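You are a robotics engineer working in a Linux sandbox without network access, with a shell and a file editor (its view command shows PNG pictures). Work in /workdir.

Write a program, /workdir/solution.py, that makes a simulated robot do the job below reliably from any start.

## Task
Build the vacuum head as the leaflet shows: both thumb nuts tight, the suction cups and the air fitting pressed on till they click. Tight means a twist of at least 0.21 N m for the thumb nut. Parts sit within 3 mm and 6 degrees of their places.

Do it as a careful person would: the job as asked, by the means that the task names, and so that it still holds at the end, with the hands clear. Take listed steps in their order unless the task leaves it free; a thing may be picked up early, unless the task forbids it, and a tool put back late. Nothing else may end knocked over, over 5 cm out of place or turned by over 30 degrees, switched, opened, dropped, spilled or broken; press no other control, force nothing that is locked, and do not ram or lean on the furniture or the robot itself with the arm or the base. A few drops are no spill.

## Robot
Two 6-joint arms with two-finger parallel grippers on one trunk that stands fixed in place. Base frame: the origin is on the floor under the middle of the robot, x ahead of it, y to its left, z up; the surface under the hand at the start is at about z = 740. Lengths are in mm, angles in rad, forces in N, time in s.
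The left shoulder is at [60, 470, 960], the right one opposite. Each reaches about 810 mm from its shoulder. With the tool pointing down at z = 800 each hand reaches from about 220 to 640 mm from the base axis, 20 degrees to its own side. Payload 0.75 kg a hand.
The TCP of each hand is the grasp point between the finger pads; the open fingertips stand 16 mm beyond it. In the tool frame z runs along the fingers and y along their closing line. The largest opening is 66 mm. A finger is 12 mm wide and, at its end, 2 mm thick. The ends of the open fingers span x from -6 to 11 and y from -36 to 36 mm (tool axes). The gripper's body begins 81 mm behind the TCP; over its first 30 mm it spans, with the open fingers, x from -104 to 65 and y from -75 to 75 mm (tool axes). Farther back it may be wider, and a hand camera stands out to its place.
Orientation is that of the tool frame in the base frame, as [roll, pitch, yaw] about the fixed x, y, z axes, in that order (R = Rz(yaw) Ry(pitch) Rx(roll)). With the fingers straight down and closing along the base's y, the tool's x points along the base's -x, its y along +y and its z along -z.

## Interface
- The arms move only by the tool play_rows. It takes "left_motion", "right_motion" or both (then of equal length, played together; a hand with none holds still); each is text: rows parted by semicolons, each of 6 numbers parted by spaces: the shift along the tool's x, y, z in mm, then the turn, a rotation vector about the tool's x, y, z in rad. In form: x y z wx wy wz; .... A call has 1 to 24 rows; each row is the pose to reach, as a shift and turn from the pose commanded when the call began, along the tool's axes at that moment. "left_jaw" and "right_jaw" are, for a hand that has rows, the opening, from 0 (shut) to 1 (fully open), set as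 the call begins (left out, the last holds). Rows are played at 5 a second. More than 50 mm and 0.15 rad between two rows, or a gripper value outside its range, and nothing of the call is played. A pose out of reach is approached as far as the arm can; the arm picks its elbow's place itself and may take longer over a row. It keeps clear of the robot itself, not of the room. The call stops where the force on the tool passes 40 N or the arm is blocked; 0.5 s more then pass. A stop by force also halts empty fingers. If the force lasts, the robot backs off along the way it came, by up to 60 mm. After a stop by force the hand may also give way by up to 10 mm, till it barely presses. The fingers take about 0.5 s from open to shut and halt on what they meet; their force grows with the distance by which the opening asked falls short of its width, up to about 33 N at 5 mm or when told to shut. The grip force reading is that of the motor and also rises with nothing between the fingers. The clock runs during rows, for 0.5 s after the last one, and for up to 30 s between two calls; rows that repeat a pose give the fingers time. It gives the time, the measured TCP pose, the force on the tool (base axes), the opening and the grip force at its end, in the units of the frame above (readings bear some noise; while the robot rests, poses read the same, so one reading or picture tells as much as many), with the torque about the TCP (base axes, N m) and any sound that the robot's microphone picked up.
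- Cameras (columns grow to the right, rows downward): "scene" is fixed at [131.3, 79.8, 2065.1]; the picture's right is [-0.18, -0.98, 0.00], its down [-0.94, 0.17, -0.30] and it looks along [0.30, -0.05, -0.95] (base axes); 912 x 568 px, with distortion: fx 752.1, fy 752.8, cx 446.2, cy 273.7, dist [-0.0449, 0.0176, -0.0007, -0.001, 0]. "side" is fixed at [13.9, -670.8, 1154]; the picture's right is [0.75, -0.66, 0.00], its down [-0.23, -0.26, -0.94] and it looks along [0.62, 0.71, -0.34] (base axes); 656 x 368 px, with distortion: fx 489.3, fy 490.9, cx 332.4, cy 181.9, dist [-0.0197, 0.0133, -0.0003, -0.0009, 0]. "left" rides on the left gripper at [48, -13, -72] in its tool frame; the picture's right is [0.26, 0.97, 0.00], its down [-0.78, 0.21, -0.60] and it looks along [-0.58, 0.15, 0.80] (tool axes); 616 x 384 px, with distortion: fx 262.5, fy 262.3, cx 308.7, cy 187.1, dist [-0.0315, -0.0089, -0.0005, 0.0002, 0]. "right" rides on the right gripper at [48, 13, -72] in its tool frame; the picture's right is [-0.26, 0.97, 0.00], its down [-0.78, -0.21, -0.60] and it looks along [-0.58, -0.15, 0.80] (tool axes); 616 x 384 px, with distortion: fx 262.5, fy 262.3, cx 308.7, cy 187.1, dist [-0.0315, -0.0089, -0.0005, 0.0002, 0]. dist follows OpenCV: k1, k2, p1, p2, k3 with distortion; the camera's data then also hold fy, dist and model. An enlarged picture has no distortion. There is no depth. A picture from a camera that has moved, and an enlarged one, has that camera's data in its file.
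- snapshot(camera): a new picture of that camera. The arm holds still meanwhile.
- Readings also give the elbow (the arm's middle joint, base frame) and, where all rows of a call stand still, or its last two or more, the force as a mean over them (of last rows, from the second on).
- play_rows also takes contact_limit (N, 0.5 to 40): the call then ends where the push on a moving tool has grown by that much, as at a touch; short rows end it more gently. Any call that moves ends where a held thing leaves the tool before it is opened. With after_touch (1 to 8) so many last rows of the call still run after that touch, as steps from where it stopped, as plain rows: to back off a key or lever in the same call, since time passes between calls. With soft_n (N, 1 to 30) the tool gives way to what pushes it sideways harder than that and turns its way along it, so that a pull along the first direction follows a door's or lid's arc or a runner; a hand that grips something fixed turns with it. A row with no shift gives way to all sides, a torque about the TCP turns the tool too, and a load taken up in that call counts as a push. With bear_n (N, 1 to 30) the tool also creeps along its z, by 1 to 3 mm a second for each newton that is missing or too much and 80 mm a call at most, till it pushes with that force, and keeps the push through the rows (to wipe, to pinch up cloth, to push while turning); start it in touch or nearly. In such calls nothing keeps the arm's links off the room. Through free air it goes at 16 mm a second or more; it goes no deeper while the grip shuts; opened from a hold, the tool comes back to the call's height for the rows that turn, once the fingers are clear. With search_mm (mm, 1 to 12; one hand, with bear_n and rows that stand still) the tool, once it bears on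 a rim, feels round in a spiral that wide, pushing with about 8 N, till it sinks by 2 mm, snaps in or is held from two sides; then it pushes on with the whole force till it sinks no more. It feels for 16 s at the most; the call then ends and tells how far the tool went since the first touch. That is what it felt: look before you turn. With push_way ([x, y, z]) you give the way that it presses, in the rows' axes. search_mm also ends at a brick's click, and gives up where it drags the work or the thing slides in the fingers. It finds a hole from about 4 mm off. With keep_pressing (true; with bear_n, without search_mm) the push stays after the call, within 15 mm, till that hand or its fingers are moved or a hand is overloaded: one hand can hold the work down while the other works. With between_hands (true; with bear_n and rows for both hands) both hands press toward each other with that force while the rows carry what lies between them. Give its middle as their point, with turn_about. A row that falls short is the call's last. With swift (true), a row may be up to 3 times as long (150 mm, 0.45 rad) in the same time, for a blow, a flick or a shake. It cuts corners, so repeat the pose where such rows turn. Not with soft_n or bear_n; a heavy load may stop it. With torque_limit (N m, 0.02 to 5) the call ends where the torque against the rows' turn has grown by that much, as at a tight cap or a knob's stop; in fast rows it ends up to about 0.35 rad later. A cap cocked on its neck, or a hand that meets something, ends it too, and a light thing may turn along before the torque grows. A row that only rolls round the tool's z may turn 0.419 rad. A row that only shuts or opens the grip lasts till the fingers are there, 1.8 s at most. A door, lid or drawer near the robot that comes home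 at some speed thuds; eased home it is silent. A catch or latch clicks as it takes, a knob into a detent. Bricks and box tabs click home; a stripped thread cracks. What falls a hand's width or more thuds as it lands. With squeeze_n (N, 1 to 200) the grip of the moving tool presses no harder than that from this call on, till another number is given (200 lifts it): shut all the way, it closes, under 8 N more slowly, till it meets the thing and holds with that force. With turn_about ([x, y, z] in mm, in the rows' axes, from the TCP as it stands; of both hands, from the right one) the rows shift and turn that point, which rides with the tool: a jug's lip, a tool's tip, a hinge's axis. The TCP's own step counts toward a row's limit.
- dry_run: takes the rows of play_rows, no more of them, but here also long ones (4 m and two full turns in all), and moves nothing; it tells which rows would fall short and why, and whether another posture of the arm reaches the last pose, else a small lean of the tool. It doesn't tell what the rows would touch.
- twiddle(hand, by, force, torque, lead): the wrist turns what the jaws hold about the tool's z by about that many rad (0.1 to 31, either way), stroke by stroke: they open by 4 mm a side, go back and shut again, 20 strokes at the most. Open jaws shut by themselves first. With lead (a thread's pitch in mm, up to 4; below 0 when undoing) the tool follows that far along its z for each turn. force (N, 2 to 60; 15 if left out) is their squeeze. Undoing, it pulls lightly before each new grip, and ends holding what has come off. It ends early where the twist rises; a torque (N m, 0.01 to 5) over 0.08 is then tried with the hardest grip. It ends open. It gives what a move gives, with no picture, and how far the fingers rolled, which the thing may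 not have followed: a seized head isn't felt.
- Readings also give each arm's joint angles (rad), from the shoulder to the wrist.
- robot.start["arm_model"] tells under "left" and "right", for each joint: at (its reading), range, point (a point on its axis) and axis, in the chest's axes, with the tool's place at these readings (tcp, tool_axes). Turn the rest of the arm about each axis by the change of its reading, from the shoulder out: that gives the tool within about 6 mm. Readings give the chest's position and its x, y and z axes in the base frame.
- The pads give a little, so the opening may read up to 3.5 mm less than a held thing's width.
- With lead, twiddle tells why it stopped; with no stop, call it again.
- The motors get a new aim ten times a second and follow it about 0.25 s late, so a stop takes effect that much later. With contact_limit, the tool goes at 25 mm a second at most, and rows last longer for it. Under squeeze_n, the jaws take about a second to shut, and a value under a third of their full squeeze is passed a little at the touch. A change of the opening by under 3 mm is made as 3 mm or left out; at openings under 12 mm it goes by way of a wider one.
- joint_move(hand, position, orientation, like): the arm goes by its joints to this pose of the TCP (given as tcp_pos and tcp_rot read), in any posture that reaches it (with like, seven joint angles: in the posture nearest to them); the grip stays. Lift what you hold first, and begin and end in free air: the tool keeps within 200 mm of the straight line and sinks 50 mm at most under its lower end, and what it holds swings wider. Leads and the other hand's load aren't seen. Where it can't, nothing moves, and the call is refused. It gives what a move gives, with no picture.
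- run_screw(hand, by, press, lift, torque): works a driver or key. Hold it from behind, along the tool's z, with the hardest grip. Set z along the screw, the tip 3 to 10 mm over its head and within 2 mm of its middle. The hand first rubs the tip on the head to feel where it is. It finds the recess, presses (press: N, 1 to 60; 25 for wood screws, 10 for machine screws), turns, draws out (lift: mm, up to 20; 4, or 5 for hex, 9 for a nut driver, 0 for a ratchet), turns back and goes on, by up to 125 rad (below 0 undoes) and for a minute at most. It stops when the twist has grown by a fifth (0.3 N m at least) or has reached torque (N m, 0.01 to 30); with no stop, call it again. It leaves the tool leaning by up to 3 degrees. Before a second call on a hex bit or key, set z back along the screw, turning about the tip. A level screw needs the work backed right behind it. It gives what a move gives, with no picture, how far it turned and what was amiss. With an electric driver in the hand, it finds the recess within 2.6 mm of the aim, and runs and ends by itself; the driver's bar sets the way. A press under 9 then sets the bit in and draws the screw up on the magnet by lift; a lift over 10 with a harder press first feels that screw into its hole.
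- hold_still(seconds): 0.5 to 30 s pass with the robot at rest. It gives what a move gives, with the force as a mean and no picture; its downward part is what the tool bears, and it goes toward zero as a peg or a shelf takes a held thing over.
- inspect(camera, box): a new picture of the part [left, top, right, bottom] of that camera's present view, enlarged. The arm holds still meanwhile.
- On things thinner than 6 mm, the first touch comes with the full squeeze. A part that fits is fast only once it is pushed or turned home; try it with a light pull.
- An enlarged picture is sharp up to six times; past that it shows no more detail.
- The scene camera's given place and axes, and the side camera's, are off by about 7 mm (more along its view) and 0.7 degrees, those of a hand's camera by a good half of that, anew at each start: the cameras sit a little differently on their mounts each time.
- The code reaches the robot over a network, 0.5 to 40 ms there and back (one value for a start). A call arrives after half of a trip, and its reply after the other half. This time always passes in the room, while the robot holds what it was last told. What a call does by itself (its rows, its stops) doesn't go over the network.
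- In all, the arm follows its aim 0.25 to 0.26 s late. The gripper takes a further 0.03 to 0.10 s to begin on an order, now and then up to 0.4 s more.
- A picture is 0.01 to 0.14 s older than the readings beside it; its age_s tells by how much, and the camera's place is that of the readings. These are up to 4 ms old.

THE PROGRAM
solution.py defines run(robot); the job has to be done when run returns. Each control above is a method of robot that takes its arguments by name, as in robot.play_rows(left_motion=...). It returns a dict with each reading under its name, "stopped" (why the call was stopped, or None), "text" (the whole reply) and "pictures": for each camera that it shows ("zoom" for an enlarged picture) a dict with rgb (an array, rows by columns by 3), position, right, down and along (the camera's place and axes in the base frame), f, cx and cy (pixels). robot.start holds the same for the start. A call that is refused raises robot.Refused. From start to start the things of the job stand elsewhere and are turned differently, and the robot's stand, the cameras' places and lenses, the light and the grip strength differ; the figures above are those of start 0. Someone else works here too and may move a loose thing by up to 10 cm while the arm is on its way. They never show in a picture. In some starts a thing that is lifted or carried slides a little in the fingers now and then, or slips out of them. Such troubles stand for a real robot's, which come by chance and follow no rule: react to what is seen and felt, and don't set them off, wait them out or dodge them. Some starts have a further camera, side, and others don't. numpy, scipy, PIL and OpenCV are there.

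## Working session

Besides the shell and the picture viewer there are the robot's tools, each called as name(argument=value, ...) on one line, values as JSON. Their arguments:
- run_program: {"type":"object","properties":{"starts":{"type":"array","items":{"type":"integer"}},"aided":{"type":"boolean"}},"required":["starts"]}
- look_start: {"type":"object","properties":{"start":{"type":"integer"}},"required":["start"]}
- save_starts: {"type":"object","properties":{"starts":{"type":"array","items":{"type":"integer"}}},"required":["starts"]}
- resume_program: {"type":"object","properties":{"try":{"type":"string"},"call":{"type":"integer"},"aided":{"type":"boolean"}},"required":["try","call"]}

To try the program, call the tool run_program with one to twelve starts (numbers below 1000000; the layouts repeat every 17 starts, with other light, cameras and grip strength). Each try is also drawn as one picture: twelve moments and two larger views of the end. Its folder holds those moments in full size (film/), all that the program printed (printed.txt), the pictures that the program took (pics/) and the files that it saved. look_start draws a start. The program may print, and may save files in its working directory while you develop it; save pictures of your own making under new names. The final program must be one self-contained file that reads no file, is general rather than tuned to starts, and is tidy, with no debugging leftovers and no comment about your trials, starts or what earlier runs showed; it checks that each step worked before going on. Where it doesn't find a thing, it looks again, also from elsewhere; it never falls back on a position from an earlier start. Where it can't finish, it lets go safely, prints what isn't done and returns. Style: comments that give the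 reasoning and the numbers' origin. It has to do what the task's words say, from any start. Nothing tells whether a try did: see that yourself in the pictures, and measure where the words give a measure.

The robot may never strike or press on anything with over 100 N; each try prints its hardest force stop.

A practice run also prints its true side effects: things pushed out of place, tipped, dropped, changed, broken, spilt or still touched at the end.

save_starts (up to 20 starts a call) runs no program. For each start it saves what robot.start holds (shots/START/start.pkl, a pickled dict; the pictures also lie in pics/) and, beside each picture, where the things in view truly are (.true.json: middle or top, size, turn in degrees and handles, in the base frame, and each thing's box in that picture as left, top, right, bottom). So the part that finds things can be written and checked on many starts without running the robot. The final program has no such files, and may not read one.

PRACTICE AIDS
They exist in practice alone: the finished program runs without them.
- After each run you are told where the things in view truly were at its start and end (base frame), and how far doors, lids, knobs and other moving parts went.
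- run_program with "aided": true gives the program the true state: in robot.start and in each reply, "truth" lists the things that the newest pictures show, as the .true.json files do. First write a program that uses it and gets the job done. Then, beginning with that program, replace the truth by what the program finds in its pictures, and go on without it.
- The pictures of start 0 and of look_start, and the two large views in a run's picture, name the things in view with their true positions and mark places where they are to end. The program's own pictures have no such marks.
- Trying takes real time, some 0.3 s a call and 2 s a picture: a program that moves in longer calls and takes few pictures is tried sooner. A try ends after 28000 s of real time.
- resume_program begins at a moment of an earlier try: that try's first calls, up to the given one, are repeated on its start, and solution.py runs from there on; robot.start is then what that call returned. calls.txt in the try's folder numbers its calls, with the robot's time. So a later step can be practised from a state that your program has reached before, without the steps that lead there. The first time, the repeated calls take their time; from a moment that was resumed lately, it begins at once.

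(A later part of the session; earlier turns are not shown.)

```bash
cd /workdir && cat dev/c_fit.py dev/d_find.py
```

```text
# ---------------------------------------------------------------- fitting shapes to a picture

class Thing:
    """Something with a pose: a part, a finger, a camera."""

    def __init__(self, kind, T, shape=None):
        self.kind, self.pose, self.shape = kind, T, shape or SHAPES.get(kind)
        self.expected = self.matched = 0  # edge points that the last picture should show, and did

    @property
    def place(self):
        return self.pose[:3, 3]

    @property
    def support(self):
        return self.matched / max(1, self.expected)


def spread(shift, turn_degrees):
    """Six standard deviations from a shift and a turn, each one number or three."""
    return np.r_[np.broadcast_to(shift, 3), np.broadcast_to(turn_degrees, 3) * DEG]


class Tie:
    """What is known before the picture: `thing` lies at `offset` from `base` (None: the base frame),
    within `sigma` in the axes of `base`."""

    def __init__(self, thing, base, sigma, offset=None):
        self.thing, self.base, self.sigma = thing, base, sigma
        if offset is None:
            offset = inverse(base.pose) @ thing.pose if base else thing.pose.copy()
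        self.offset = offset


class Edges:
    """The edge points of the things that a camera should see, and the edges that its picture has near them."""

    def __init__(self, picture, camera, things, screens, spacing):
        self.picture, self.camera, self.things = picture, camera, things
        eye = camera.place
        parts = []
        for i, thing in enumerate(things):
            step = spacing * max(norm(apply(thing.pose, thing.shape.middle) - eye) - 20, 40) / picture.f
            points, tangents, numbers = thing.shape.edges(apply(inverse(thing.pose), eye), step)
            parts.append((points, tangents, numbers + 1000 * i, np.full(len(points), i)))
        self.points, self.tangents, self.curve, self.owner = (np.concatenate(p) for p in zip(*parts))
        self.project()
        self.keep(picture.inside(self.pixels, 4) & (self.depth > 20))
        hidden = np.zeros(len(self.points), bool)
        for thing, grow in [(t, -0.25) for t in things] + [(t, 0.6) for t in screens]:
            back = inverse(thing.pose)
            hidden |= thing.shape.hides(apply(back, self.world), apply(back, eye), grow)
        self.keep(~hidden)
        # Two edges side by side within 2.5 px blur into one that belongs to neither.
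        a, b = cKDTree(self.pixels).query_pairs(2.5, output_type="ndarray").T
        offset = self.pixels[a] - self.pixels[b]
        across = np.abs((offset * self.normals[a]).sum(1))
        twin = (self.curve[a] != self.curve[b]) & (np.abs((self.normals[a] * self.normals[b]).sum(1)) > 0.9) & (across > 0.5)
        self.keep(~np.isin(np.arange(len(self.points)), np.r_[a[twin], b[twin]]))

    def keep(self, chosen):
        for name in ("points", "tangents", "curve", "owner", "world", "pixels", "normals", "depth"):
            setattr(self, name, getattr(self, name)[chosen])

    def project(self):
        poses = np.array([t.pose for t in self.things])[self.owner]
        self.world = np.einsum("nij,nj->ni", poses[:, :3, :3], self.points) + poses[:, :3, 3]
        back = inverse(self.camera.pose)
        seen = apply(back, self.world)
        self.depth, self.pixels = seen[:, 2], self.picture.project(seen)
        ahead = self.picture.project(apply(back, self.world + 0.01 * np.einsum("nij,nj->ni", poses[:, :3, :3], self.tangents)))
        along = (ahead - self.pixels) / (np.linalg.norm(ahead - self.pixels, axis=1, keepdims=True) + 1e-9)
        self.normals = np.c_[-along[:, 1], along[:, 0]]

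    def search(self, reach):
        """Across each edge point, find the colour step that is both strong and near."""
        t = np.arange(-reach - 3, reach + 3.01, 0.5)
        across = self.pixels[:, None] + t[:, None] * self.normals[:, None]
        along = np.c_[self.normals[:, 1], -self.normals[:, 0]][:, None]
        profile = sum(cv2.remap(self.picture.rgb, (across + s * along).astype(np.float32), None, cv2.INTER_LINEAR,
                                borderMode=cv2.BORDER_REPLICATE) for s in (-1.2, 0, 1.2)) / 3
        slope = np.linalg.norm(gaussian_filter1d(profile, 1.6, axis=1, order=1), axis=2) * 2
        strength = slope / (gaussian_filter1d(profile.mean(2), 3, axis=1) + 60)
        peak = (slope > np.roll(slope, 1, 1)) & (slope >= np.roll(slope, -1, 1)) & (np.abs(t) <= reach)
        score = np.where(peak & (slope > 4), np.sqrt(strength) * np.exp(-(t / reach) ** 2), 0)
        rows, best = np.arange(len(score)), score.argmax(1)
        before, at, after = (slope[rows, np.clip(best + k, 0, len(t) - 1)] for k in (-1, 0, 1))
        fine = t[best] + 0.25 * (before - after) / np.minimum(before - 2 * at + after, -1e-6)
        self.found = self.pixels + fine[:, None] * self.normals
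        self.trust = np.where(score.max(1) > 0, np.clip(strength[rows, best] / 0.08, 0.1, 1), 0)

    def misses(self):
        return ((self.found - self.pixels) * self.normals).sum(1)


def pixel_rows(picture, camera, world, normals, origins):
    """How far image points move along `normals` for a nudge of their thing, and for a nudge of the camera."""
    seen = apply(inverse(camera.pose), world)
    scaled = normals * np.diag(picture.K)[:2]
    pull = np.c_[scaled, -(scaled * seen[:, :2]).sum(1) / seen[:, 2]] / seen[:, 2:] @ camera.pose[:3, :3].T
    return np.c_[pull, np.cross(world - origins, pull)], -np.c_[pull, np.cross(world - camera.place, pull)]


def adjust(picture, camera, ties, owners, world, normals, misses, weights):
    """One Gauss-Newton step on the poses of all tied things. Returns their covariance."""
    free = list(dict.fromkeys(tie.thing for tie in ties))
    at = {thing: slice(6 * i, 6 * i + 6) for i, thing in enumerate(free)}
    rows = np.zeros((len(world), 6 * len(free)))
    for thing, mine in owners:
        own, cameras = pixel_rows(picture, camera, world[mine], normals[mine], thing.place)
        for part, values in ((thing, own), (camera, cameras)):
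            if part in at:
                rows[mine, at[part]] = values
    matrix, side = rows.T @ (rows * weights[:, None]), rows.T @ (weights * misses)
    for tie in ties:
        frame = tie.base.pose if tie.base else np.eye(4)
        scale = np.kron(np.eye(2), frame[:3, :3].T) / tie.sigma[:, None]
        block = np.zeros((6, 6 * len(free)))
        block[:, at[tie.thing]] = scale
        if tie.base in at:
            carry = np.eye(6)
            carry[:3, 3:] = -skew(tie.thing.place - tie.base.place)
            block[:, at[tie.base]] = -scale @ carry
        matrix += block.T @ block
        side += block.T @ scale @ difference(frame @ tie.offset, tie.thing.pose)
    covariance = np.linalg.inv(matrix)
    step = covariance @ side
    for thing in free:
        thing.pose = nudged(thing.pose, step[at[thing]])
        thing.doubt = np.sqrt(np.diag(covariance)[at[thing]])


def fit_edges(picture, camera, things, ties, screens=(), reaches=(6, 4, 2.5, 2)):
    """Move the tied poses till the things' edges lie on the picture's, searching ever closer (px)."""
    for thing in things:
        thing.expected = thing.matched = 0
    for reach in reaches:
        edges = Edges(picture, camera, things, screens, 2.5)
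        if len(edges.points) < 10:
            return None
        edges.search(reach)
        owners = [(thing, edges.owner == i) for i, thing in enumerate(things)]
        for _ in range(3):
            # Neighbouring points share their errors (0.5 px of blur, 0.1 mm of shape), hence the factor 2.
            sigma = np.hypot(0.5, 0.1 * picture.f / edges.depth)
            misses = edges.misses()
            weights = edges.trust / (1 + (misses / np.maximum(sigma, 0.3 * reach)) ** 2) ** 2 / (2 * sigma) ** 2
            adjust(picture, camera, ties, owners, edges.world, edges.normals, misses, weights)
            edges.project()
    good = (edges.trust > 0) & (np.abs(edges.misses()) < 2 * sigma)
    for thing, mine in owners:
        thing.expected, thing.matched = int(mine.sum()), int(good[mine].sum())
    return edges


def hunt(picture, camera, things, screens, pivot, turns, shifts):
    """Try every turn about `pivot` with every shift, and return the displacement of the things that
    lays most of their edges on edges of the same direction in the picture."""
    edges = Edges(picture, camera, things, screens, 2.5)
    if len(edges.points) < 20:
        return np.eye(4)
    edges.keep(np.unique(np.linspace(0, len(edges.points) - 1, 250).astype(int)))
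    blur = max(1.1, 0.6 * picture.f / np.median(edges.depth))  # so that steps of 1.5 mm miss nothing
    smooth = cv2.GaussianBlur(picture.rgb, (0, 0), blur)
    down, right = np.gradient(np.log(np.maximum(smooth, 0) + 60), axis=(0, 1))
    total = np.sqrt((down ** 2 + right ** 2).sum(2)) + 1e-6
    strength = np.tanh(total * blur / 0.04) * (total / cv2.dilate(total, np.ones((2 * int(blur) + 3,) * 2))) ** 2
    maps = np.array([strength * (np.linalg.norm(right * math.cos(a) + down * math.sin(a), axis=2) / total) ** 6
                     for a in np.arange(12) * math.pi / 12])
    maps[:, silhouettes(picture, camera.pose, screens) > 0] = 0.25
    maps = np.pad(maps, ((0, 0), (1, 1), (1, 1)), constant_values=0.25)
    direction = np.round(np.arctan2(edges.normals[:, 1], edges.normals[:, 0]) * 12 / math.pi).astype(int) % 12
    back, best = inverse(camera.pose), (-1, None)
    for turn in turns:
        seen = apply(back, (edges.world - pivot) @ rot(turn).T + pivot) + (shifts @ back[:3, :3].T)[:, None]
        pixels = np.clip(picture.project(seen) + 1.5, 0, (picture.width + 1, picture.height + 1)).astype(int)
        scores = maps[direction, pixels[..., 1], pixels[..., 0]].mean(1) - 0.003 * np.linalg.norm(shifts, axis=1) - 0.1 * norm(turn)
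        if scores.max() > best[0]:
            best = scores.max(), pose(pivot + shifts[scores.argmax()], rot(turn)) @ pose(-pivot)
    return best[1]


# ---------------------------------------------------------------- finding things by colour

def colour_maps(picture, camera_pose):
    """For each colour of the parts, a mask of the picture. Colours are taken against the bench's own,
    which cancels the light and the camera's cast; the limits lie midway between the parts' colours."""
    x, y = np.meshgrid(np.arange(250, 650, 8.0), np.arange(-450, 450, 8.0))
    seen = apply(inverse(camera_pose), np.c_[x.ravel(), y.ravel(), np.full(x.size, TABLE_Z)])
    pixels = picture.project(seen)
    pixels = pixels[picture.inside(pixels) & (seen[:, 2] > 20)].astype(int)
    smooth = cv2.GaussianBlur(np.clip(picture.rgb, 0, 255), (0, 0), 0.8) + 10
    samples = smooth[pixels[:, 1], pixels[:, 0]] if len(pixels) > 50 else smooth[::8, ::8].reshape(-1, 3)
    samples = samples[samples.mean(1) > 0.6 * np.percentile(samples.mean(1), 75)]  # not the black fingers
    warmth = samples[:, 0] / samples[:, 2]
    bench = np.median(samples[warmth >= np.percentile(warmth, 30)], 0)  # nor the white and grey parts
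    level = np.log(smooth / bench)
    r, b, v = level[..., 0] - level[..., 1], level[..., 2] - level[..., 1], level[..., 1]
    neutral = (b - r > 0.13) & (b - r < 0.7) & (b > 0.03)
    return {"bench": (np.abs(r) < 0.1) & (np.abs(b - r) <= 0.13) & (v > -1.0),
            "green": (r < -0.1) & (b < -0.15),
            "blue": b - r >= 0.7,
            "red": (r > 0.22) & (b > -0.15),
            "brass": (r > 0.03) & (b < -0.2),
            "orange": (r > 0.2) & (b < -0.15) & (b > -2.2 * r),
            "pale": neutral & (v > -0.75),
            "grey": neutral & (v > -1.1) & (v < 0.25),
            "dark": (v < -0.3) & (b - r > 0.03) & (b - r < 0.7)}


def draw(image, picture, to_camera, shape, value, origin=(0, 0)):
    """Fill the shape's silhouette."""
    for corners, _ in shape.solids:
        seen = apply(to_camera, corners)
        if seen[:, 2].min() > 5:
            pixels = np.clip(picture.project(seen) - origin, -2e4, 2e4)
            cv2.fillConvexPoly(image, cv2.convexHull(np.round(pixels * 16).astype(np.int32)), value, cv2.LINE_8, 4)


def silhouettes(picture, camera_pose, things):
    """For each pixel, the number (from 1) of the thing that it shows. Of two, the higher one is in front."""
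    labels = np.zeros((picture.height, picture.width), np.uint8)
    for i in np.argsort([apply(t.pose, t.shape.middle)[2] for t in things]):
        draw(labels, picture, inverse(camera_pose) @ things[i].pose, things[i].shape, int(i) + 1)
    return labels


def shift_scores(labels, number, colour, blind, reach):
    """How well one silhouette, shifted by up to `reach` px, is filled with its colour and rimmed by
    another: 1 at best. Returns the scores and the silhouette's middle, or None if too little shows."""
    inner = (labels == number) & ~blind
    rim = (cv2.dilate(inner.astype(np.uint8), np.ones((9, 9), np.uint8)) > 0) & (labels == 0) & ~blind
    if inner.sum() < 25 or rim.sum() < 25:
        return None
    x, y, w, h = cv2.boundingRect((inner | rim).astype(np.uint8))
    template = (inner / inner.sum() - rim / rim.sum())[y:y + h, x:x + w].astype(np.float32)
    evidence = np.pad(np.where(blind, 0.5, colour).astype(np.float32), reach, constant_values=0.5)
    scores = cv2.matchTemplate(evidence[y:y + h + 2 * reach, x:x + w + 2 * reach], template, cv2.TM_CCORR)
    return scores, np.argwhere(inner).mean(0)[::-1]


def align_roughly(picture, camera, things, screens, ties, turn_degrees):
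    """Turn the camera, by up to so many degrees, till the silhouettes meet their colours, then fit all
    tied poses to where each is found. Returns each thing's score; those out of view have none."""
    colours = colour_maps(picture, camera.pose)
    labels = silhouettes(picture, camera.pose, things)
    blind = silhouettes(picture, camera.pose, screens) > 0 if screens else np.zeros(labels.shape, bool)
    reach = int(1.8 * picture.f * turn_degrees * DEG) + 14
    steps = np.arange(-turn_degrees, turn_degrees + 0.01, 0.75) * DEG
    turns = np.stack(np.meshgrid(steps, steps, steps), -1).reshape(-1, 3)
    total, views = -0.3 * np.linalg.norm(turns, axis=1) / DEG / max(turn_degrees, 3), {}
    for number, thing in enumerate(things, 1):
        found = thing.shape.colour and shift_scores(labels, number, colours[thing.shape.colour], blind, reach)
        if found:
            scores, middle = found
            ray = picture.rays(middle)
            depth = max(40, apply(inverse(camera.pose) @ thing.pose, thing.shape.middle)[2])
            slack = int(min(14, 3 + 7 * picture.f / depth))  # the camera's place is off by some 7 mm as well
            shifts = np.clip(np.round(picture.project((ray + np.cross(turns, ray)) * 100) - middle), -reach, reach).astype(int) + reach
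            eased = 0.7 * cv2.dilate(scores, np.ones((2 * slack + 1,) * 2)) + 0.3 * cv2.dilate(scores, np.ones((5, 5)))
            total = total + np.maximum(eased[shifts[:, 1], shifts[:, 0]], 0.2)
            views[thing] = scores, middle, depth, slack, shifts
    result, sightings = {}, []
    for thing, (scores, middle, depth, slack, shifts) in views.items():
        low = np.maximum(shifts[total.argmax()] - slack, 0)
        _, result[thing], _, peak = cv2.minMaxLoc(scores[low[1]:low[1] + 2 * slack + 1, low[0]:low[0] + 2 * slack + 1])
        if result[thing] > 0.35:
            point = apply(inverse(thing.pose) @ camera.pose, picture.rays(middle) * depth)
            sightings.append((thing, point, middle + low + peak - reach, 1.5 + 0.02 * thing.shape.radius * picture.f / depth))
    for _ in range(4 if sightings else 0):
        world = np.repeat([apply(thing.pose, point) for thing, point, _, _ in sightings], 2, 0)
        misses = (np.array([s[2] for s in sightings]) - picture.project(apply(inverse(camera.pose), world[::2]))).ravel()
        owners = [(s[0], np.arange(len(world)) // 2 == i) for i, s in enumerate(sightings)]
        adjust(picture, camera, ties, owners, world, np.tile(np.eye(2), (len(sightings), 1)), misses,
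               np.repeat([s[3] ** -2.0 for s in sightings], 2))
    return result


# The part of the bench where things are looked for: all that the arms reach, and 10 cm more.
SEARCH_X, SEARCH_Y, CELL = (200, 790), (-560, 560), 2.0
TOPS = {"flange": FLANGE_TOP, "block": BLOCK_HEIGHT, "keeper": KEEPER_HEIGHT, "holder": 20.0, "nut": 12.0, "cup": 16.0}


def from_above(picture, camera_pose, mask, z, unseen=0.0):
    """A mask of the picture laid out on the level plane at height z; rows run along y, columns along x."""
    x, y = np.meshgrid(np.arange(*SEARCH_X, CELL), np.arange(*SEARCH_Y, CELL))
    seen = apply(inverse(camera_pose), np.stack([x, y, np.full(x.shape, z)], -1))
    pixels = np.where(seen[..., 2:] > 20, picture.project(seen), -9).astype(np.float32)
    return cv2.remap(mask.astype(np.float32), pixels, None, cv2.INTER_LINEAR, borderValue=unseen)


def footprint(shape, yaw, half, grow=0):
    """The shape seen from straight above, in cells, grown by so many of them."""
    image = np.zeros((2 * half + 1,) * 2, np.uint8)
    for corners, _ in shape.solids:
        cells = (corners @ rot((0, 0, yaw)).T)[:, :2] / CELL + half
        cv2.fillConvexPoly(image, cv2.convexHull(np.round(cells * 16).astype(np.int32)), 1, cv2.LINE_8, 4)
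    return cv2.dilate(image, cv2.getStructuringElement(cv2.MORPH_ELLIPSE, (2 * grow + 1,) * 2)).astype(np.float32)


def find_on_bench(picture, camera_pose, colours, kind, count, colour=None):
    """The likeliest places of a kind of part, as (score, pose): its outline filled with its colour, with
    bench all round it. The leaflet's drawings have paper round them and so don't count."""
    shape = SHAPES[kind]
    own = from_above(picture, camera_pose, colours[shape.colour] if colour is None else colour, TABLE_Z + TOPS[kind], 0.3)
    bench = from_above(picture, camera_pose, colours["bench"], TABLE_Z + TOPS[kind], 0.5)
    half = int(shape.radius / CELL) + 9
    best, best_yaw = np.full(own.shape, -9, np.float32), np.zeros(own.shape)
    for yaw in np.arange(-math.pi, 0, 3 * DEG) if shape.radius > 20 else [0.0]:
        inner, near, far = (footprint(shape, yaw, half, grow) for grow in (0, 2, 7))
        ring = (far - near) / (far - near).sum()
        score = cv2.filter2D(own, -1, inner / inner.sum() - ring) * cv2.filter2D(bench, -1, ring)
        best_yaw[score > best] = yaw
        best = np.maximum(best, score)
    found = []
    for _ in range(count):
        _, score, _, (column, row) = cv2.minMaxLoc(best)
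        found.append((score, flat_pose(SEARCH_X[0] + column * CELL, SEARCH_Y[0] + row * CELL, TABLE_Z, best_yaw[row, column])))
        cv2.circle(best, (column, row), int(min(1.6 * shape.radius, 90) / CELL), -9, -1)
    return found
```

```bash
cd /workdir && cat dev/e_arm.py dev/f_bench.py
```

```text
# ---------------------------------------------------------------- the arms

JOINTS = [0, 1, 3, 4, 5, 6]  # waist, shoulder, elbow, forearm, wrist, roll; the readings' third entry is idle
FULL_OPENING = 66.0
# A joint rests this far past its command under the arm's weight, and trails it by its play
# in the direction of its last move (rad). Both are first guesses, refined after every free move.
SAG = np.array([0, 0.020, 0.009, 0, 0.005, 0])
PLAY = np.array([0.004, 0.013, 0.007, 0.003, 0.003, 0.005])
STIFFNESS = np.array([43, 265, 227, 10.4, 37, 10.4]) * 1000  # N mm per rad of command beyond the play
READING_ERROR = np.array([0.7, 0.5, 0.8, 2.5, 2.0, 2.0]) * DEG  # typical, of each joint
STRAIGHT_ELBOW = 0.197  # the elbow's reading with the arm stretched


class Trouble(Exception):
    """A step did not work. `lost` is the part, if any, that isn't where it was believed to be."""

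    def __init__(self, text, lost=None):
        super().__init__(text)
        self.lost = lost


def downward(heading, lean=0.0):
    """The tool pointing down with its camera looking along `heading`, the tip leaning that way by `lean`."""
    return rot((0, 0, heading)) @ rot((0, -lean, 0)) @ np.diag([-1.0, 1.0, -1.0])


def between(A, B, share):
    return nudged(A, share * difference(B, A))


class Arm:
    """Moves the tool to true poses: it allows for what the readings miss, which the pictures
    tell, and for the joints' sag and play, which the readings tell."""

    def __init__(self, robot, side):
        self.robot, self.side = robot, side
        model, chest = robot.start["arm_model"][side], np.array(robot.start["chest position"])
        self.home, self.limits = np.array(model["at"])[JOINTS], np.array(model["range"])[JOINTS]
        self.points, self.axes = np.array(model["point"])[JOINTS] + chest, np.array(model["axis"])[JOINTS]
        self.axes /= np.linalg.norm(self.axes, axis=1, keepdims=True)
        self.home_pose = pose(model["tcp"] + chest, Rotation.from_matrix(np.array(model["tool_axes"]).T).as_matrix())
        self.shoulder = self.points[1]
        self.offsets, self.shift = np.zeros(6), np.zeros(3)  # true less read: joint angles, then what remains
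        self.seen_at = None  # the joint angles at the last picture that bore these out
        self.slack = np.c_[-SAG, PLAY]  # command less reading = slack @ (1, way), for each joint
        self.slack_doubt = np.tile(np.diag([0.008, 0.003]) ** 2, (6, 1, 1))
        self.way = np.zeros(6)  # each joint's last direction
        self.held, self.clicks = None, 0
        self.read(robot.start)
        self.aim = self.q + self.slack[:, 0]  # the commanded joint angles, from which rows count
        self.mount = inverse(self.tool) @ Picture(robot.start["pictures"][side]).pose

    def forward(self, q):
        """The tool's pose at these joint angles, and its Jacobian."""
        T, axes, points = np.eye(4), np.zeros((6, 3)), np.zeros((6, 3))
        for i in range(6):
            axes[i], points[i] = T[:3, :3] @ self.axes[i], apply(T, self.points[i])
            turn = rot(self.axes[i] * (q[i] - self.home[i]))
            T = T @ pose(self.points[i] - turn @ self.points[i], turn)
        T = T @ self.home_pose
        return T, np.c_[np.cross(axes, T[:3, 3] - points), axes].T

    def backward(self, T, q):
        """The joint angles near q for a pose; None if it is out of reach."""
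        for _ in range(25):
            now, jacobian = self.forward(q)
            step = np.linalg.lstsq(jacobian, difference(T, now), rcond=1e-7)[0]
            q = q + step / max(1, np.abs(step).max() / 0.3)
            q[2] = max(q[2], STRAIGHT_ELBOW + 0.05)
            if np.abs(step).max() < 1e-4:
                return q
        return None

    def true_pose(self, q):
        return shifted(self.forward(q + self.offsets)[0], *self.shift)

    def joints_for(self, T, near=None, bend=0.25):
        """The readings at which the tool truly has this pose, with the elbow bent by at least `bend`."""
        wrist = apply(T, (0, 0, -200)) - self.shoulder
        if norm(wrist) > 625:
            return None
        if near is None:
            waist = math.atan2(wrist[1], wrist[0])
            near = np.array([waist, 0.5, 1.2, 0, 1.2, wrap(waist - math.atan2(-T[0, 1], T[1, 1]))])
        q = self.backward(shifted(T, *-self.shift), near + self.offsets)
        if q is None or q[2] < STRAIGHT_ELBOW + bend or abs(q[3]) > 1.4:
            return None
        q = q - self.offsets
        return q if ((q > self.limits[:, 0] + 0.1) & (q < self.limits[:, 1] - 0.1)).all() else None

    def read(self, reply):
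        self.reply = reply
        angles = np.array(reply[self.side + "_joint angles"])[JOINTS]
        read = pose(reply[self.side + "_tcp_pos"], Rotation.from_euler("xyz", reply[self.side + "_tcp_rot"]).as_matrix())
        # The angles come in steps of 1.5 mrad, the pose with 0.3 mm of noise: their mean is better than either.
        from_pose = self.backward(read, angles)
        self.q = angles if from_pose is None else (angles + from_pose) / 2
        self.tool = self.true_pose(self.q)
        self.width, self.force = reply[self.side + "_width"], np.array(reply[self.side + "_force"])
        self.clicks += any(line.startswith("heard") and ("snap" in line or "click" in line)
                           for line in reply.get("text", "").splitlines())

    def correct(self, T):
        """A picture has shown that the tool is truly at T: share the error among its likely sources."""
        scale = np.r_[READING_ERROR, [3.0] * 3]
        for _ in range(3):
            sources = np.c_[self.forward(self.q + self.offsets)[1], np.eye(6)[:, :3]] * scale
            step = scale * np.linalg.lstsq(sources, difference(T, self.tool), rcond=None)[0]
            self.offsets, self.shift = self.offsets + step[:6], self.shift + step[6:]
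            self.tool = self.true_pose(self.q)
        self.seen_at = self.q

    def doubt(self):
        """How well the tool's true pose is known: it fades with the way gone since the last picture."""
        if self.seen_at is None:
            return spread(5, 3)
        gone = min(1.0, np.abs(self.q - self.seen_at) @ (2, 2, 1, 1, 1, 0.5))
        return spread(0.4 + 2.5 * gone, 0.15 + 0.5 * gone)

    def play(self, aims, opening=None, free=True, **options):
        """Command a series of joint angles. In `free` air the outcome tells about sag and play."""
        before = self.q
        if opening is not None:
            options[self.side + "_jaw"] = float(np.clip(opening / FULL_OPENING, 0, 1))
        for first in range(0, len(aims), 24):
            back = inverse(self.forward(self.aim)[0])
            rows = [difference(back @ self.forward(aim)[0], np.eye(4)) for aim in aims[first:first + 24]]
            text = "; ".join(" ".join("%.5f" % value for value in row) for row in rows)
            self.read(self.robot.play_rows(**{self.side + "_motion": text}, **options))
            if self.reply["stopped"]:
                self.lose_aim()
                return False
            self.aim = aims[first:first + 24][-1]
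        if free:
            self.learn(self.q - before)
        return True

    def lose_aim(self):
        """After a stop or a call that steers by itself, the command lies somewhere near the reading."""
        self.aim, self.way = self.q + self.slack[:, 0], np.zeros(6)
        self.slack_doubt[:, 0, 0] += 0.01 ** 2

    def learn(self, moved):
        """A Kalman step for each joint that slid, or should have: its command then lies at the play's edge."""
        self.slack_doubt[:, 0, 0] += (0.001 + 0.01 * min(0.6, np.abs(moved).sum())) ** 2
        for j in range(6):
            row = np.array([1, self.way[j]])
            surprise = self.aim[j] - self.q[j] - self.slack[j] @ row
            if moved[j] * self.way[j] > 0.002 or surprise * self.way[j] > 0:
                gain = self.slack_doubt[j] @ row / (row @ self.slack_doubt[j] @ row + 0.003 ** 2)
                self.slack[j] += gain * surprise
                self.slack_doubt[j] -= np.outer(gain, row @ self.slack_doubt[j])
        self.slack[:, 1] = np.clip(self.slack[:, 1], 0.4 * PLAY, 2 * PLAY)

    def follow(self, path, opening=None, free=True, **options):
        """Go through a series of readings, each joint's command leading by its play."""
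        aims, last = [], self.q
        for q in path:
            self.way = np.where(np.abs(q - last) > 0.001, np.sign(q - last), self.way)
            last = np.where(np.abs(q - last) > 0.001, q, last)
            aims.append(q + self.slack[:, 0] + self.slack[:, 1] * self.way)
        return self.play(self.spaced(aims + aims[-1:]), opening, free, **options)

    def spaced(self, aims):
        """With commands put in between wherever two lie farther apart than rows may."""
        out = []
        for last, aim in zip([self.aim] + aims, aims):
            gap = difference(self.forward(aim)[0], self.forward(last)[0])
            count = int(max(norm(gap[:3]) / 42, norm(gap[3:]) / 0.125)) + 1
            out += [last + (aim - last) * (i + 1) / count for i in range(count)]
        return out

    def line(self, start, q, goal, step):
        gap = difference(goal, start)
        count, path = int(max(norm(gap[:3]) / step, norm(gap[3:]) / 0.1)) + 1, []
        for i in range(count):
            q = self.joints_for(between(start, goal, (i + 1) / count), q, bend=0.1)
            if q is None:
                raise Trouble("the %s arm doesn't reach %s" % (self.side, goal[:3, 3].round()))
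            path.append(q)
        return path

    def move(self, goal, step=15.0, opening=None, free=True, **options):
        """Along a straight line, `step` mm a row."""
        return self.follow(self.line(self.tool, self.q, goal, step), opening, free, **options)

    def swing(self, goal, opening=None):
        """By the joints, between two poses that are high enough; eased at both ends."""
        q = self.joints_for(goal, bend=0.1)
        if q is None:
            raise Trouble("the %s arm doesn't reach %s" % (self.side, goal[:3, 3].round()))
        count = int(max(norm(goal[:3, 3] - self.tool[:3, 3]) / 22, np.abs(q - self.q).max() / 0.09)) + 2
        shares = (1 - np.cos(np.arange(1, count + 1) / count * math.pi)) / 2
        return self.follow([self.q + (q - self.q) * share for share in shares], opening)

    def inch(self, step, point, free=True, push=None):
        """Shift `point`, which rides with the tool, by a few millimetres and turn about the upright.
        The waist and the wrist have the least play, so they do the level part. The shoulder's play is
        14 mm of height: it moves only for more than a trifle, and is commanded `push` mm deeper."""
        jacobian = self.forward(self.q + self.offsets)[1]
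        rows = np.vstack([jacobian[:3] - skew(point - self.tool[:3, 3]) @ jacobian[3:], jacobian[5]])
        turns_back = step[2] * self.way[1] > 0
        used, counts = ([0, 1, 4, 5], [0, 1, 2, 3]) if abs(step[2]) > (2 if turns_back else 0.8) or push is not None else ([0, 4, 5], [0, 1, 3])
        change = np.zeros(6)
        change[used] = np.linalg.solve(rows[np.ix_(counts, used)], step[counts])
        change[1] -= (push or 0) / rows[2, 1]
        active = np.abs(change) > (0.0005, 0, 0, 0, 0.0015, 0.003)
        # On turning back only 3/4 of the play is crossed at once, as overshooting would cost another turn.
        crossed = np.where(change * self.way < 0, 0.75, 1.0)
        self.way = np.where(active, np.sign(change), self.way)
        aim = np.where(active, self.q + change + self.slack[:, 0] + self.slack[:, 1] * self.way * crossed, self.aim)
        aim[2], self.way[2] = self.q[2] + self.slack[2, 0], 0
        return self.play(self.spaced([aim]), free=free)

    def error(self, goal, point):
        """What `point` (tool frame) lacks in x, y and z, and the tool in its turn about the upright."""
        return np.r_[apply(goal, point) - apply(self.tool, point), difference(goal, self.tool)[5]]

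    def settle(self, goal, point, across=1.0, height=2.0, turn=0.6 * DEG, tries=7, free=True):
        """Inch the tool till `point` (tool frame) lies where it does at `goal`."""
        for _ in range(tries):
            error = self.error(goal, point)
            if norm(error[:2]) < across and abs(error[2]) < height and abs(error[3]) < turn:
                return True
            self.inch(error, apply(self.tool, point), free)
        return False

    def sink(self, goal, point):
        """Straight down to `goal` in steps of 1.5 mm, so that the tool keeps its place within a millimetre and
        presses only with some 6 N on what stops it. Returns whether it got there."""
        stalls = 0
        for _ in range(20):
            error = self.error(goal, point)
            if error[2] > -0.5 or stalls == 3:
                break
            self.inch(np.r_[error[:2], -1.5, error[3]], apply(self.tool, point), free=False, push=1.2 * stalls)
            stalls = stalls + 1 if self.error(goal, point)[2] - error[2] < 0.5 else 0
        return self.error(goal, point)[2] > -0.5

    def haul(self, goal):
        """Move against friction. Sideways the arm gives 10 mm for each newton, so what it trails is added on."""
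        self.move(goal, step=6, free=False)
        q = self.line(self.tool, self.q, goal, 50)[-1]
        for _ in range(3):
            if self.reply["stopped"] or norm(goal[:2, 3] - self.tool[:2, 3]) < 3:
                break
            self.play(self.spaced([self.aim + (q - self.q) * share for share in (0.2, 0.4, 0.6, 0.8, 0.8)]), free=False)

    def press(self, goal, point, newtons):
        """Command `goal` and, on top of it, what the joints will yield under a downward push at `point`
        (tool frame). So the push is upright, where a plainly deeper command would drag inward and tip the tool."""
        q = self.line(self.tool, self.q, goal, 50)[-1]
        T, jacobian = self.forward(q + self.offsets)
        force = -UP * newtons
        yields = jacobian.T @ np.r_[force, np.cross(T[:3, :3] @ point, force)] / STIFFNESS
        self.way = np.clip((q - self.q + yields) / 0.003, -1, 1)
        aim = q + yields + self.slack[:, 0] + self.slack[:, 1] * self.way
        return self.play(self.spaced([self.aim + (aim - self.aim) * share for share in (0.25, 0.5, 0.75, 1, 1)]), free=False)

    def relax(self):
        """Bring the command back to where the tool is, so that nothing springs when the fingers open."""
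        middle, play = self.q + self.slack[:, 0], self.slack[:, 1]
        self.play(self.spaced([np.clip(self.aim, middle - 0.7 * play, middle + 0.7 * play)]), free=False)

    def jaws(self, opening, **options):
        self.play([self.aim] * 4, opening, free=False, **options)

    def roll(self, angle, step=0.4, **options):
        """Turn the last joint alone. Returns whether the whole turn was made."""
        count = max(1, math.ceil(abs(angle) / step))
        text = "; ".join("0 0 0 0 0 %.4f" % (angle * min(1, (i + 1) / count)) for i in range(count + 1))
        self.read(self.robot.play_rows(**{self.side + "_motion": text}, **options))
        self.way[5], self.aim = np.sign(angle), self.aim + np.eye(6)[5] * angle
        if self.reply["stopped"]:
            self.lose_aim()
        return not self.reply["stopped"]

    def twist(self):
        """The torque with which the tool screws in, N m."""
        return -float(np.array(self.reply[self.side + "_ft_torque"]) @ self.tool[:3, 2])

    def search(self, width, newtons):
        """The robot's own spiral search, pressing straight down."""
        self.read(self.robot.play_rows(**{self.side + "_motion": "; ".join(["0 0 0 0 0 0"] * 5)}, bear_n=newtons,
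                                       search_mm=width, push_way=list(self.tool[:3, :3].T @ -UP)))
        self.lose_aim()


# ---------------------------------------------------------------- what is where

RIGID = spread(0.01, 0.001)
SEATED = spread((0.3, 0.3, 0.2), (0.4, 0.4, 0.3))  # a part in its socket or place: the fits have 0.3 mm of play
TIP = np.array([4.0, 0.0, 15.8])                   # the middle of the fingertips, in the tool frame
FINGER_BOX = [170, 70, 450, 244]                   # of a hand's picture: where the fingertips show
CLOSE_BOX = [148, 16, 468, 216]                    # and what lies just beyond them
LAYOUT = pose((450, 0, TABLE_Z))                   # the middle of the parts


class Part(Thing):
    """A part lies on the bench (base None) or at `offset` from its base: another part or a hand."""

    def __init__(self, kind, T, base=None):
        super().__init__(kind, T)
        self.lay(5.0) if base is None else self.fix(base, SEATED)

    def lay(self, doubt):
        """On the bench, within `doubt` mm of where it is believed."""
        self.base, self.offset = None, flat_pose(*self.place[:2], TABLE_Z, yaw_of(self.pose))
        self.sigma = spread((doubt, doubt, 0.02), (0.01, 0.01, 8 if self.kind == "nut" else 0.6 * doubt))
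        self.pose = self.offset

    def fix(self, base, sigma, offset=None):
        self.base, self.sigma = base, sigma
        self.offset = inverse(base.pose) @ self.pose if offset is None else offset
        self.pose = base.pose @ self.offset

    def seen(self):
        return self.support > 0.55 and self.matched > 15

    def missed(self):
        return self.support <= 0.55 and self.expected > 25


class View:
    """The joint fit of a hand and the parts to one picture of that hand's camera."""

    def __init__(self, bench, arm, picture):
        self.picture, self.hand = picture, bench.hands[arm]
        self.camera, self.screens = Thing("camera", self.hand.pose @ arm.mount), bench.fingers(arm, self.hand)
        self.parts = [part for part in bench.parts if part.base is self.hand or part.base not in bench.hands.values()]
        self.ties = [Tie(self.hand, None, arm.doubt())] + [Tie(thing, self.hand, RIGID) for thing in [self.camera] + self.screens]
        # Until a hand has seen it, the whole layout may be off by 35 mm, as the overhead camera's aim is.
        self.layout = None if bench.anchored else Thing("layout", LAYOUT)
        if self.layout:
            self.ties.append(Tie(self.layout, None, spread((20, 20, 0.01), (0.01, 0.01, 0.8))))
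        self.own = {part: Tie(part, part.base or self.layout, part.sigma) for part in self.parts}
        self.things = [tie.thing for tie in self.ties] + self.parts
        self.zoom = 1.6 if picture.f > 400 else 1.0

    def group(self, part):
        return [other for other in self.parts if part in (other, other.base)]

    def state(self):
        return [(thing, dict(vars(thing))) for thing in self.things]

    def score(self):
        return sum(part.matched for part in self.parts if part.base is not self.hand)

    def all_ties(self, parts, stiff):
        """While the search is wide, what rests on a part stays with it."""
        return self.ties + [Tie(part, part.base, RIGID, self.own[part].offset) if stiff and part.base in parts else self.own[part]
                            for part in parts]

    def fit(self, reaches, left_out=()):
        parts, screens = [part for part in self.parts if part not in left_out], self.screens + list(left_out)
        fit_edges(self.picture, self.camera, parts, self.all_ties(parts, True), screens, self.zoom * np.array(reaches))
        self.edges = fit_edges(self.picture, self.camera, parts, self.all_ties(parts, False), screens, self.zoom * np.array((2.5, 2)))

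    def fit_all(self, first):
        """Parts that fit badly are hunted for near by, and left out if that doesn't help."""
        prior = self.state()
        if first:
            align_roughly(self.picture, self.camera, self.parts, self.screens, self.all_ties(self.parts, True), 12)
        self.fit((8, 6, 4))
        groups = [self.group(part) for part in self.parts if part.base is None]
        for group in sorted(groups, key=lambda group: -sum(part.expected for part in group)):
            if not first and sum(part.expected for part in group) > 25 and share_matched(group) < 0.75:
                self.hunt_for(group, prior)
        missed = [part for group in groups for part in group if part.missed() or group_missed(group)]
        if missed and len(missed) < len(self.parts):
            self.fit((4,), missed)
        for group in groups:  # what rests on a part bears that part out as well
            base = next(part for part in group if part.base is None)
            base.expected, base.matched = (sum(getattr(part, name) for part in group if part is base or part not in missed)
                                           for name in ("expected", "matched"))

    def hunt_for(self, group, prior):
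        """Set out again from the group's old place, and from the hand's too unless something else bears the hand out."""
        before, score = self.state(), self.score()
        sure = any(part.support > 0.75 and part.matched > 60 and part.base is not self.hand and part not in group for part in self.parts)
        for thing, old in prior:
            if thing in group or not sure:
                thing.pose = old["pose"]
        base, steps = next(part for part in group if part.base is None), np.arange(-12, 12.1, 1.5)
        turns = grid([0], [0], np.arange(-10, 10.1, 1.25) * DEG if base.shape.radius > 20 else [0])
        held = [part for part in self.parts if part.base is self.hand]
        move = hunt(self.picture, self.camera, group, self.screens + held, base.place, turns, grid(steps, steps, (-2.5, 0, 2.5)))
        for part in group:
            part.pose = move @ part.pose
        tie = self.own[base]
        self.own[base] = Tie(base, tie.base, np.maximum(tie.sigma, np.abs(difference(base.pose, tie.offset)) * (1, 1, 0, 0, 0, 1)), tie.offset)
        self.fit((4, 3) if sure else (6, 4))
        if self.score() <= score:
            self.own[base] = tie
            for thing, old in before:
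                vars(thing).update(old)


def share_matched(parts):
    return sum(part.matched for part in parts) / max(1, sum(part.expected for part in parts))


def group_missed(parts):
    return share_matched(parts) <= 0.55 and sum(part.expected for part in parts) > 25


class Bench:
    """The parts, kept up to date by the pictures."""

    def __init__(self, robot, arms):
        self.robot, self.arms, self.parts = robot, arms, []
        self.hands = {arm: Thing("hand", arm.tool) for arm in arms}
        self.overhead = None
        self.anchored = False

    def all(self, kind):
        return [part for part in self.parts if part.kind == kind]

    def one(self, kind):
        return self.all(kind)[0]

    def update(self):
        """Let each part follow what it rests on or is held by."""
        for arm, hand in self.hands.items():
            hand.pose = arm.tool
        for _ in range(2):
            for part in self.parts:
                part.pose = part.base.pose @ part.offset if part.base else part.offset

    def survey(self):
        """Find all parts in the overhead picture. Returns the kinds of which some are missing."""
        picture = Picture(self.robot.snapshot(camera="scene")["pictures"]["scene"])
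        colours = colour_maps(picture, picture.pose)
        self.parts, self.overhead, missing = [], Thing("camera", picture.pose), []
        for kind, count in (("flange", 1), ("block", 1), ("keeper", 1), ("holder", 1), ("nut", 2), ("cup", 3)):
            found = [T for score, T in find_on_bench(picture, picture.pose, colours, kind, count) if score > 0.62]
            self.parts += [Part(kind, T) for T in found]
            missing += [kind] * (len(found) < count)
        if missing:
            return missing
        # The holder has its brass at one end and the fitting at the other.
        holder = self.one("holder")
        ends = [picture.project(apply(inverse(picture.pose) @ holder.pose, [(x, 0, z) for z in range(24, 54, 3)])) for x in (-63, 63)]
        brass = [sum(colours["brass"][int(v), int(u)] and not colours["orange"][int(v), int(u)] for u, v in end) for end in ends]
        if brass[1] > brass[0] + 3:
            holder.pose = holder.offset = holder.pose @ flat_pose(0, 0, 0, math.pi)
        for x, kind, z in zip(SOCKETS, ["plunger"] * 3 + ["fitting"], (4, 4, 4, 8)):
            self.parts.append(Part(kind, holder.pose @ flat_pose(x, 0, z), holder))
        fit_edges(picture, self.overhead, self.parts, [Tie(part, part.base, part.sigma) for part in self.parts], reaches=(4, 2.5, 2))
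        for part in self.parts:
            if part.base is None:
                part.lay(4.0)  # this camera's scale is off by up to 2 %
        self.update()
        return []

    def find_again(self, part):
        """Look for a part from overhead, with the arms out of the way. Returns whether it was found."""
        picture = Picture(self.robot.snapshot(camera="scene")["pictures"]["scene"])
        colours = colour_maps(picture, self.overhead.pose)
        if part.kind not in TOPS:
            return False
        # What has been built on the flange hides its colour, but keeps within its outline.
        colour = ~colours["bench"] if part.kind == "flange" and self.one("block").base else None
        known = [other for other in self.all(part.kind) if other is not part and other.base is None]
        found = [T for score, T in find_on_bench(picture, self.overhead.pose, colours, part.kind, len(known) + 2, colour)
                 if score > 0.5 and all(norm(T[:2, 3] - other.place[:2]) > 15 for other in known)]
        if found:
            T = min(found, key=lambda T: norm(T[:3, 3] - part.place))
            part.pose = flat_pose(*T[:3, 3], yaw_of(part.pose) + wrap(yaw_of(T) - yaw_of(part.pose), math.pi))
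            part.lay(5.0)
            self.update()
        return bool(found)

    def fingers(self, arm, hand):
        # Pressed pads read narrower than what they hold, so a finger may lie a little farther out.
        return [Thing("finger", hand.pose @ pose((0, side * arm.width / 2, 0)), FINGERS[side]) for side in (-1, 1)]

    def calibrate(self, arm):
        """Find where the camera sits on the hand from the fingers' edges, at three openings over the bench."""
        given, found = arm.mount, []
        for opening in (40, 20, FULL_OPENING):
            arm.jaws(opening)
            picture = Picture(self.robot.inspect(camera=arm.side, box=FINGER_BOX)["pictures"]["zoom"])
            camera, fingers = Thing("camera", found[-1] if found else given), self.fingers(arm, Thing("hand", np.eye(4)))
            fit_edges(picture, camera, fingers, [Tie(camera, None, spread(4, 0.4), given)], reaches=(50, 40, 30, 20, 12, 8, 6, 4, 3))
            if min(finger.support for finger in fingers) > 0.6:
                found.append(camera.pose)
        if found:
            arm.mount = nudged(given, np.median([difference(T, given) for T in found], 0))
        return bool(found)

    def look(self, arm, close=False):
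        """Take a picture with the hand's camera, and fit the hand and the parts to it.
        Returns whether the hand's pose was found."""
        if close:
            picture = Picture(self.robot.inspect(camera=arm.side, box=CLOSE_BOX)["pictures"]["zoom"])
        else:
            picture = Picture(self.robot.snapshot(camera=arm.side)["pictures"][arm.side])
        self.update()
        hand = self.hands[arm]
        if arm.held:
            self.find_in_hand(picture, arm)
        self.view = view = View(self, arm, picture)
        view.fit_all(arm.seen_at is None)
        found = any(part.seen() and part.base is not hand for part in view.parts)
        if found:
            arm.correct(hand.pose)
            for part in view.parts:
                if part.base is None and part.seen():
                    part.lay(max(0.7, min(part.sigma[0], 2 * part.doubt[:2].max())))  # at least 0.7, as things get nudged
                elif part.base is None and view.layout:
                    part.pose = view.layout.pose @ inverse(LAYOUT) @ part.offset
                    part.lay(part.sigma[0])
                elif part.base and part.seen() and part.sigma is not SEATED:
                    part.offset = inverse(part.base.pose) @ part.pose
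            if view.layout:
                self.overhead.pose, self.anchored = view.layout.pose @ inverse(LAYOUT) @ self.overhead.pose, True
        self.update()
        return found

    def find_in_hand(self, picture, arm):
        """Fit the held part alone. If that goes badly, it may have slid or swivelled between the pads."""
        hand, part = self.hands[arm], arm.held
        camera, before, fits = Thing("camera", hand.pose @ arm.mount), part.pose, []
        screens = self.fingers(arm, hand) + [p for p in self.parts if p is not part and norm(p.place - part.place) < 110]
        for again in (False, True):
            part.pose = before
            if again:
                turns, shifts = grid([0], np.arange(-15, 15.1, 1.5) * DEG, [0]), grid(range(-6, 7), [0], range(-6, 13))
                part.pose = hunt(picture, camera, [part], screens, apply(hand.pose, TIP), *(
                    steps @ hand.pose[:3, :3].T for steps in (turns, shifts))) @ before
            fit_edges(picture, camera, [part], [Tie(part, hand, part.sigma)], screens, np.array([5, 3, 2]) * picture.f / 260)
            if part.seen():
                fits.append((part.support - 0.1 * again, again, part.pose))
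                if part.support > 0.8:
                    break
        part.pose = max(fits)[2] if fits else before
        part.fix(hand, part.sigma)
```

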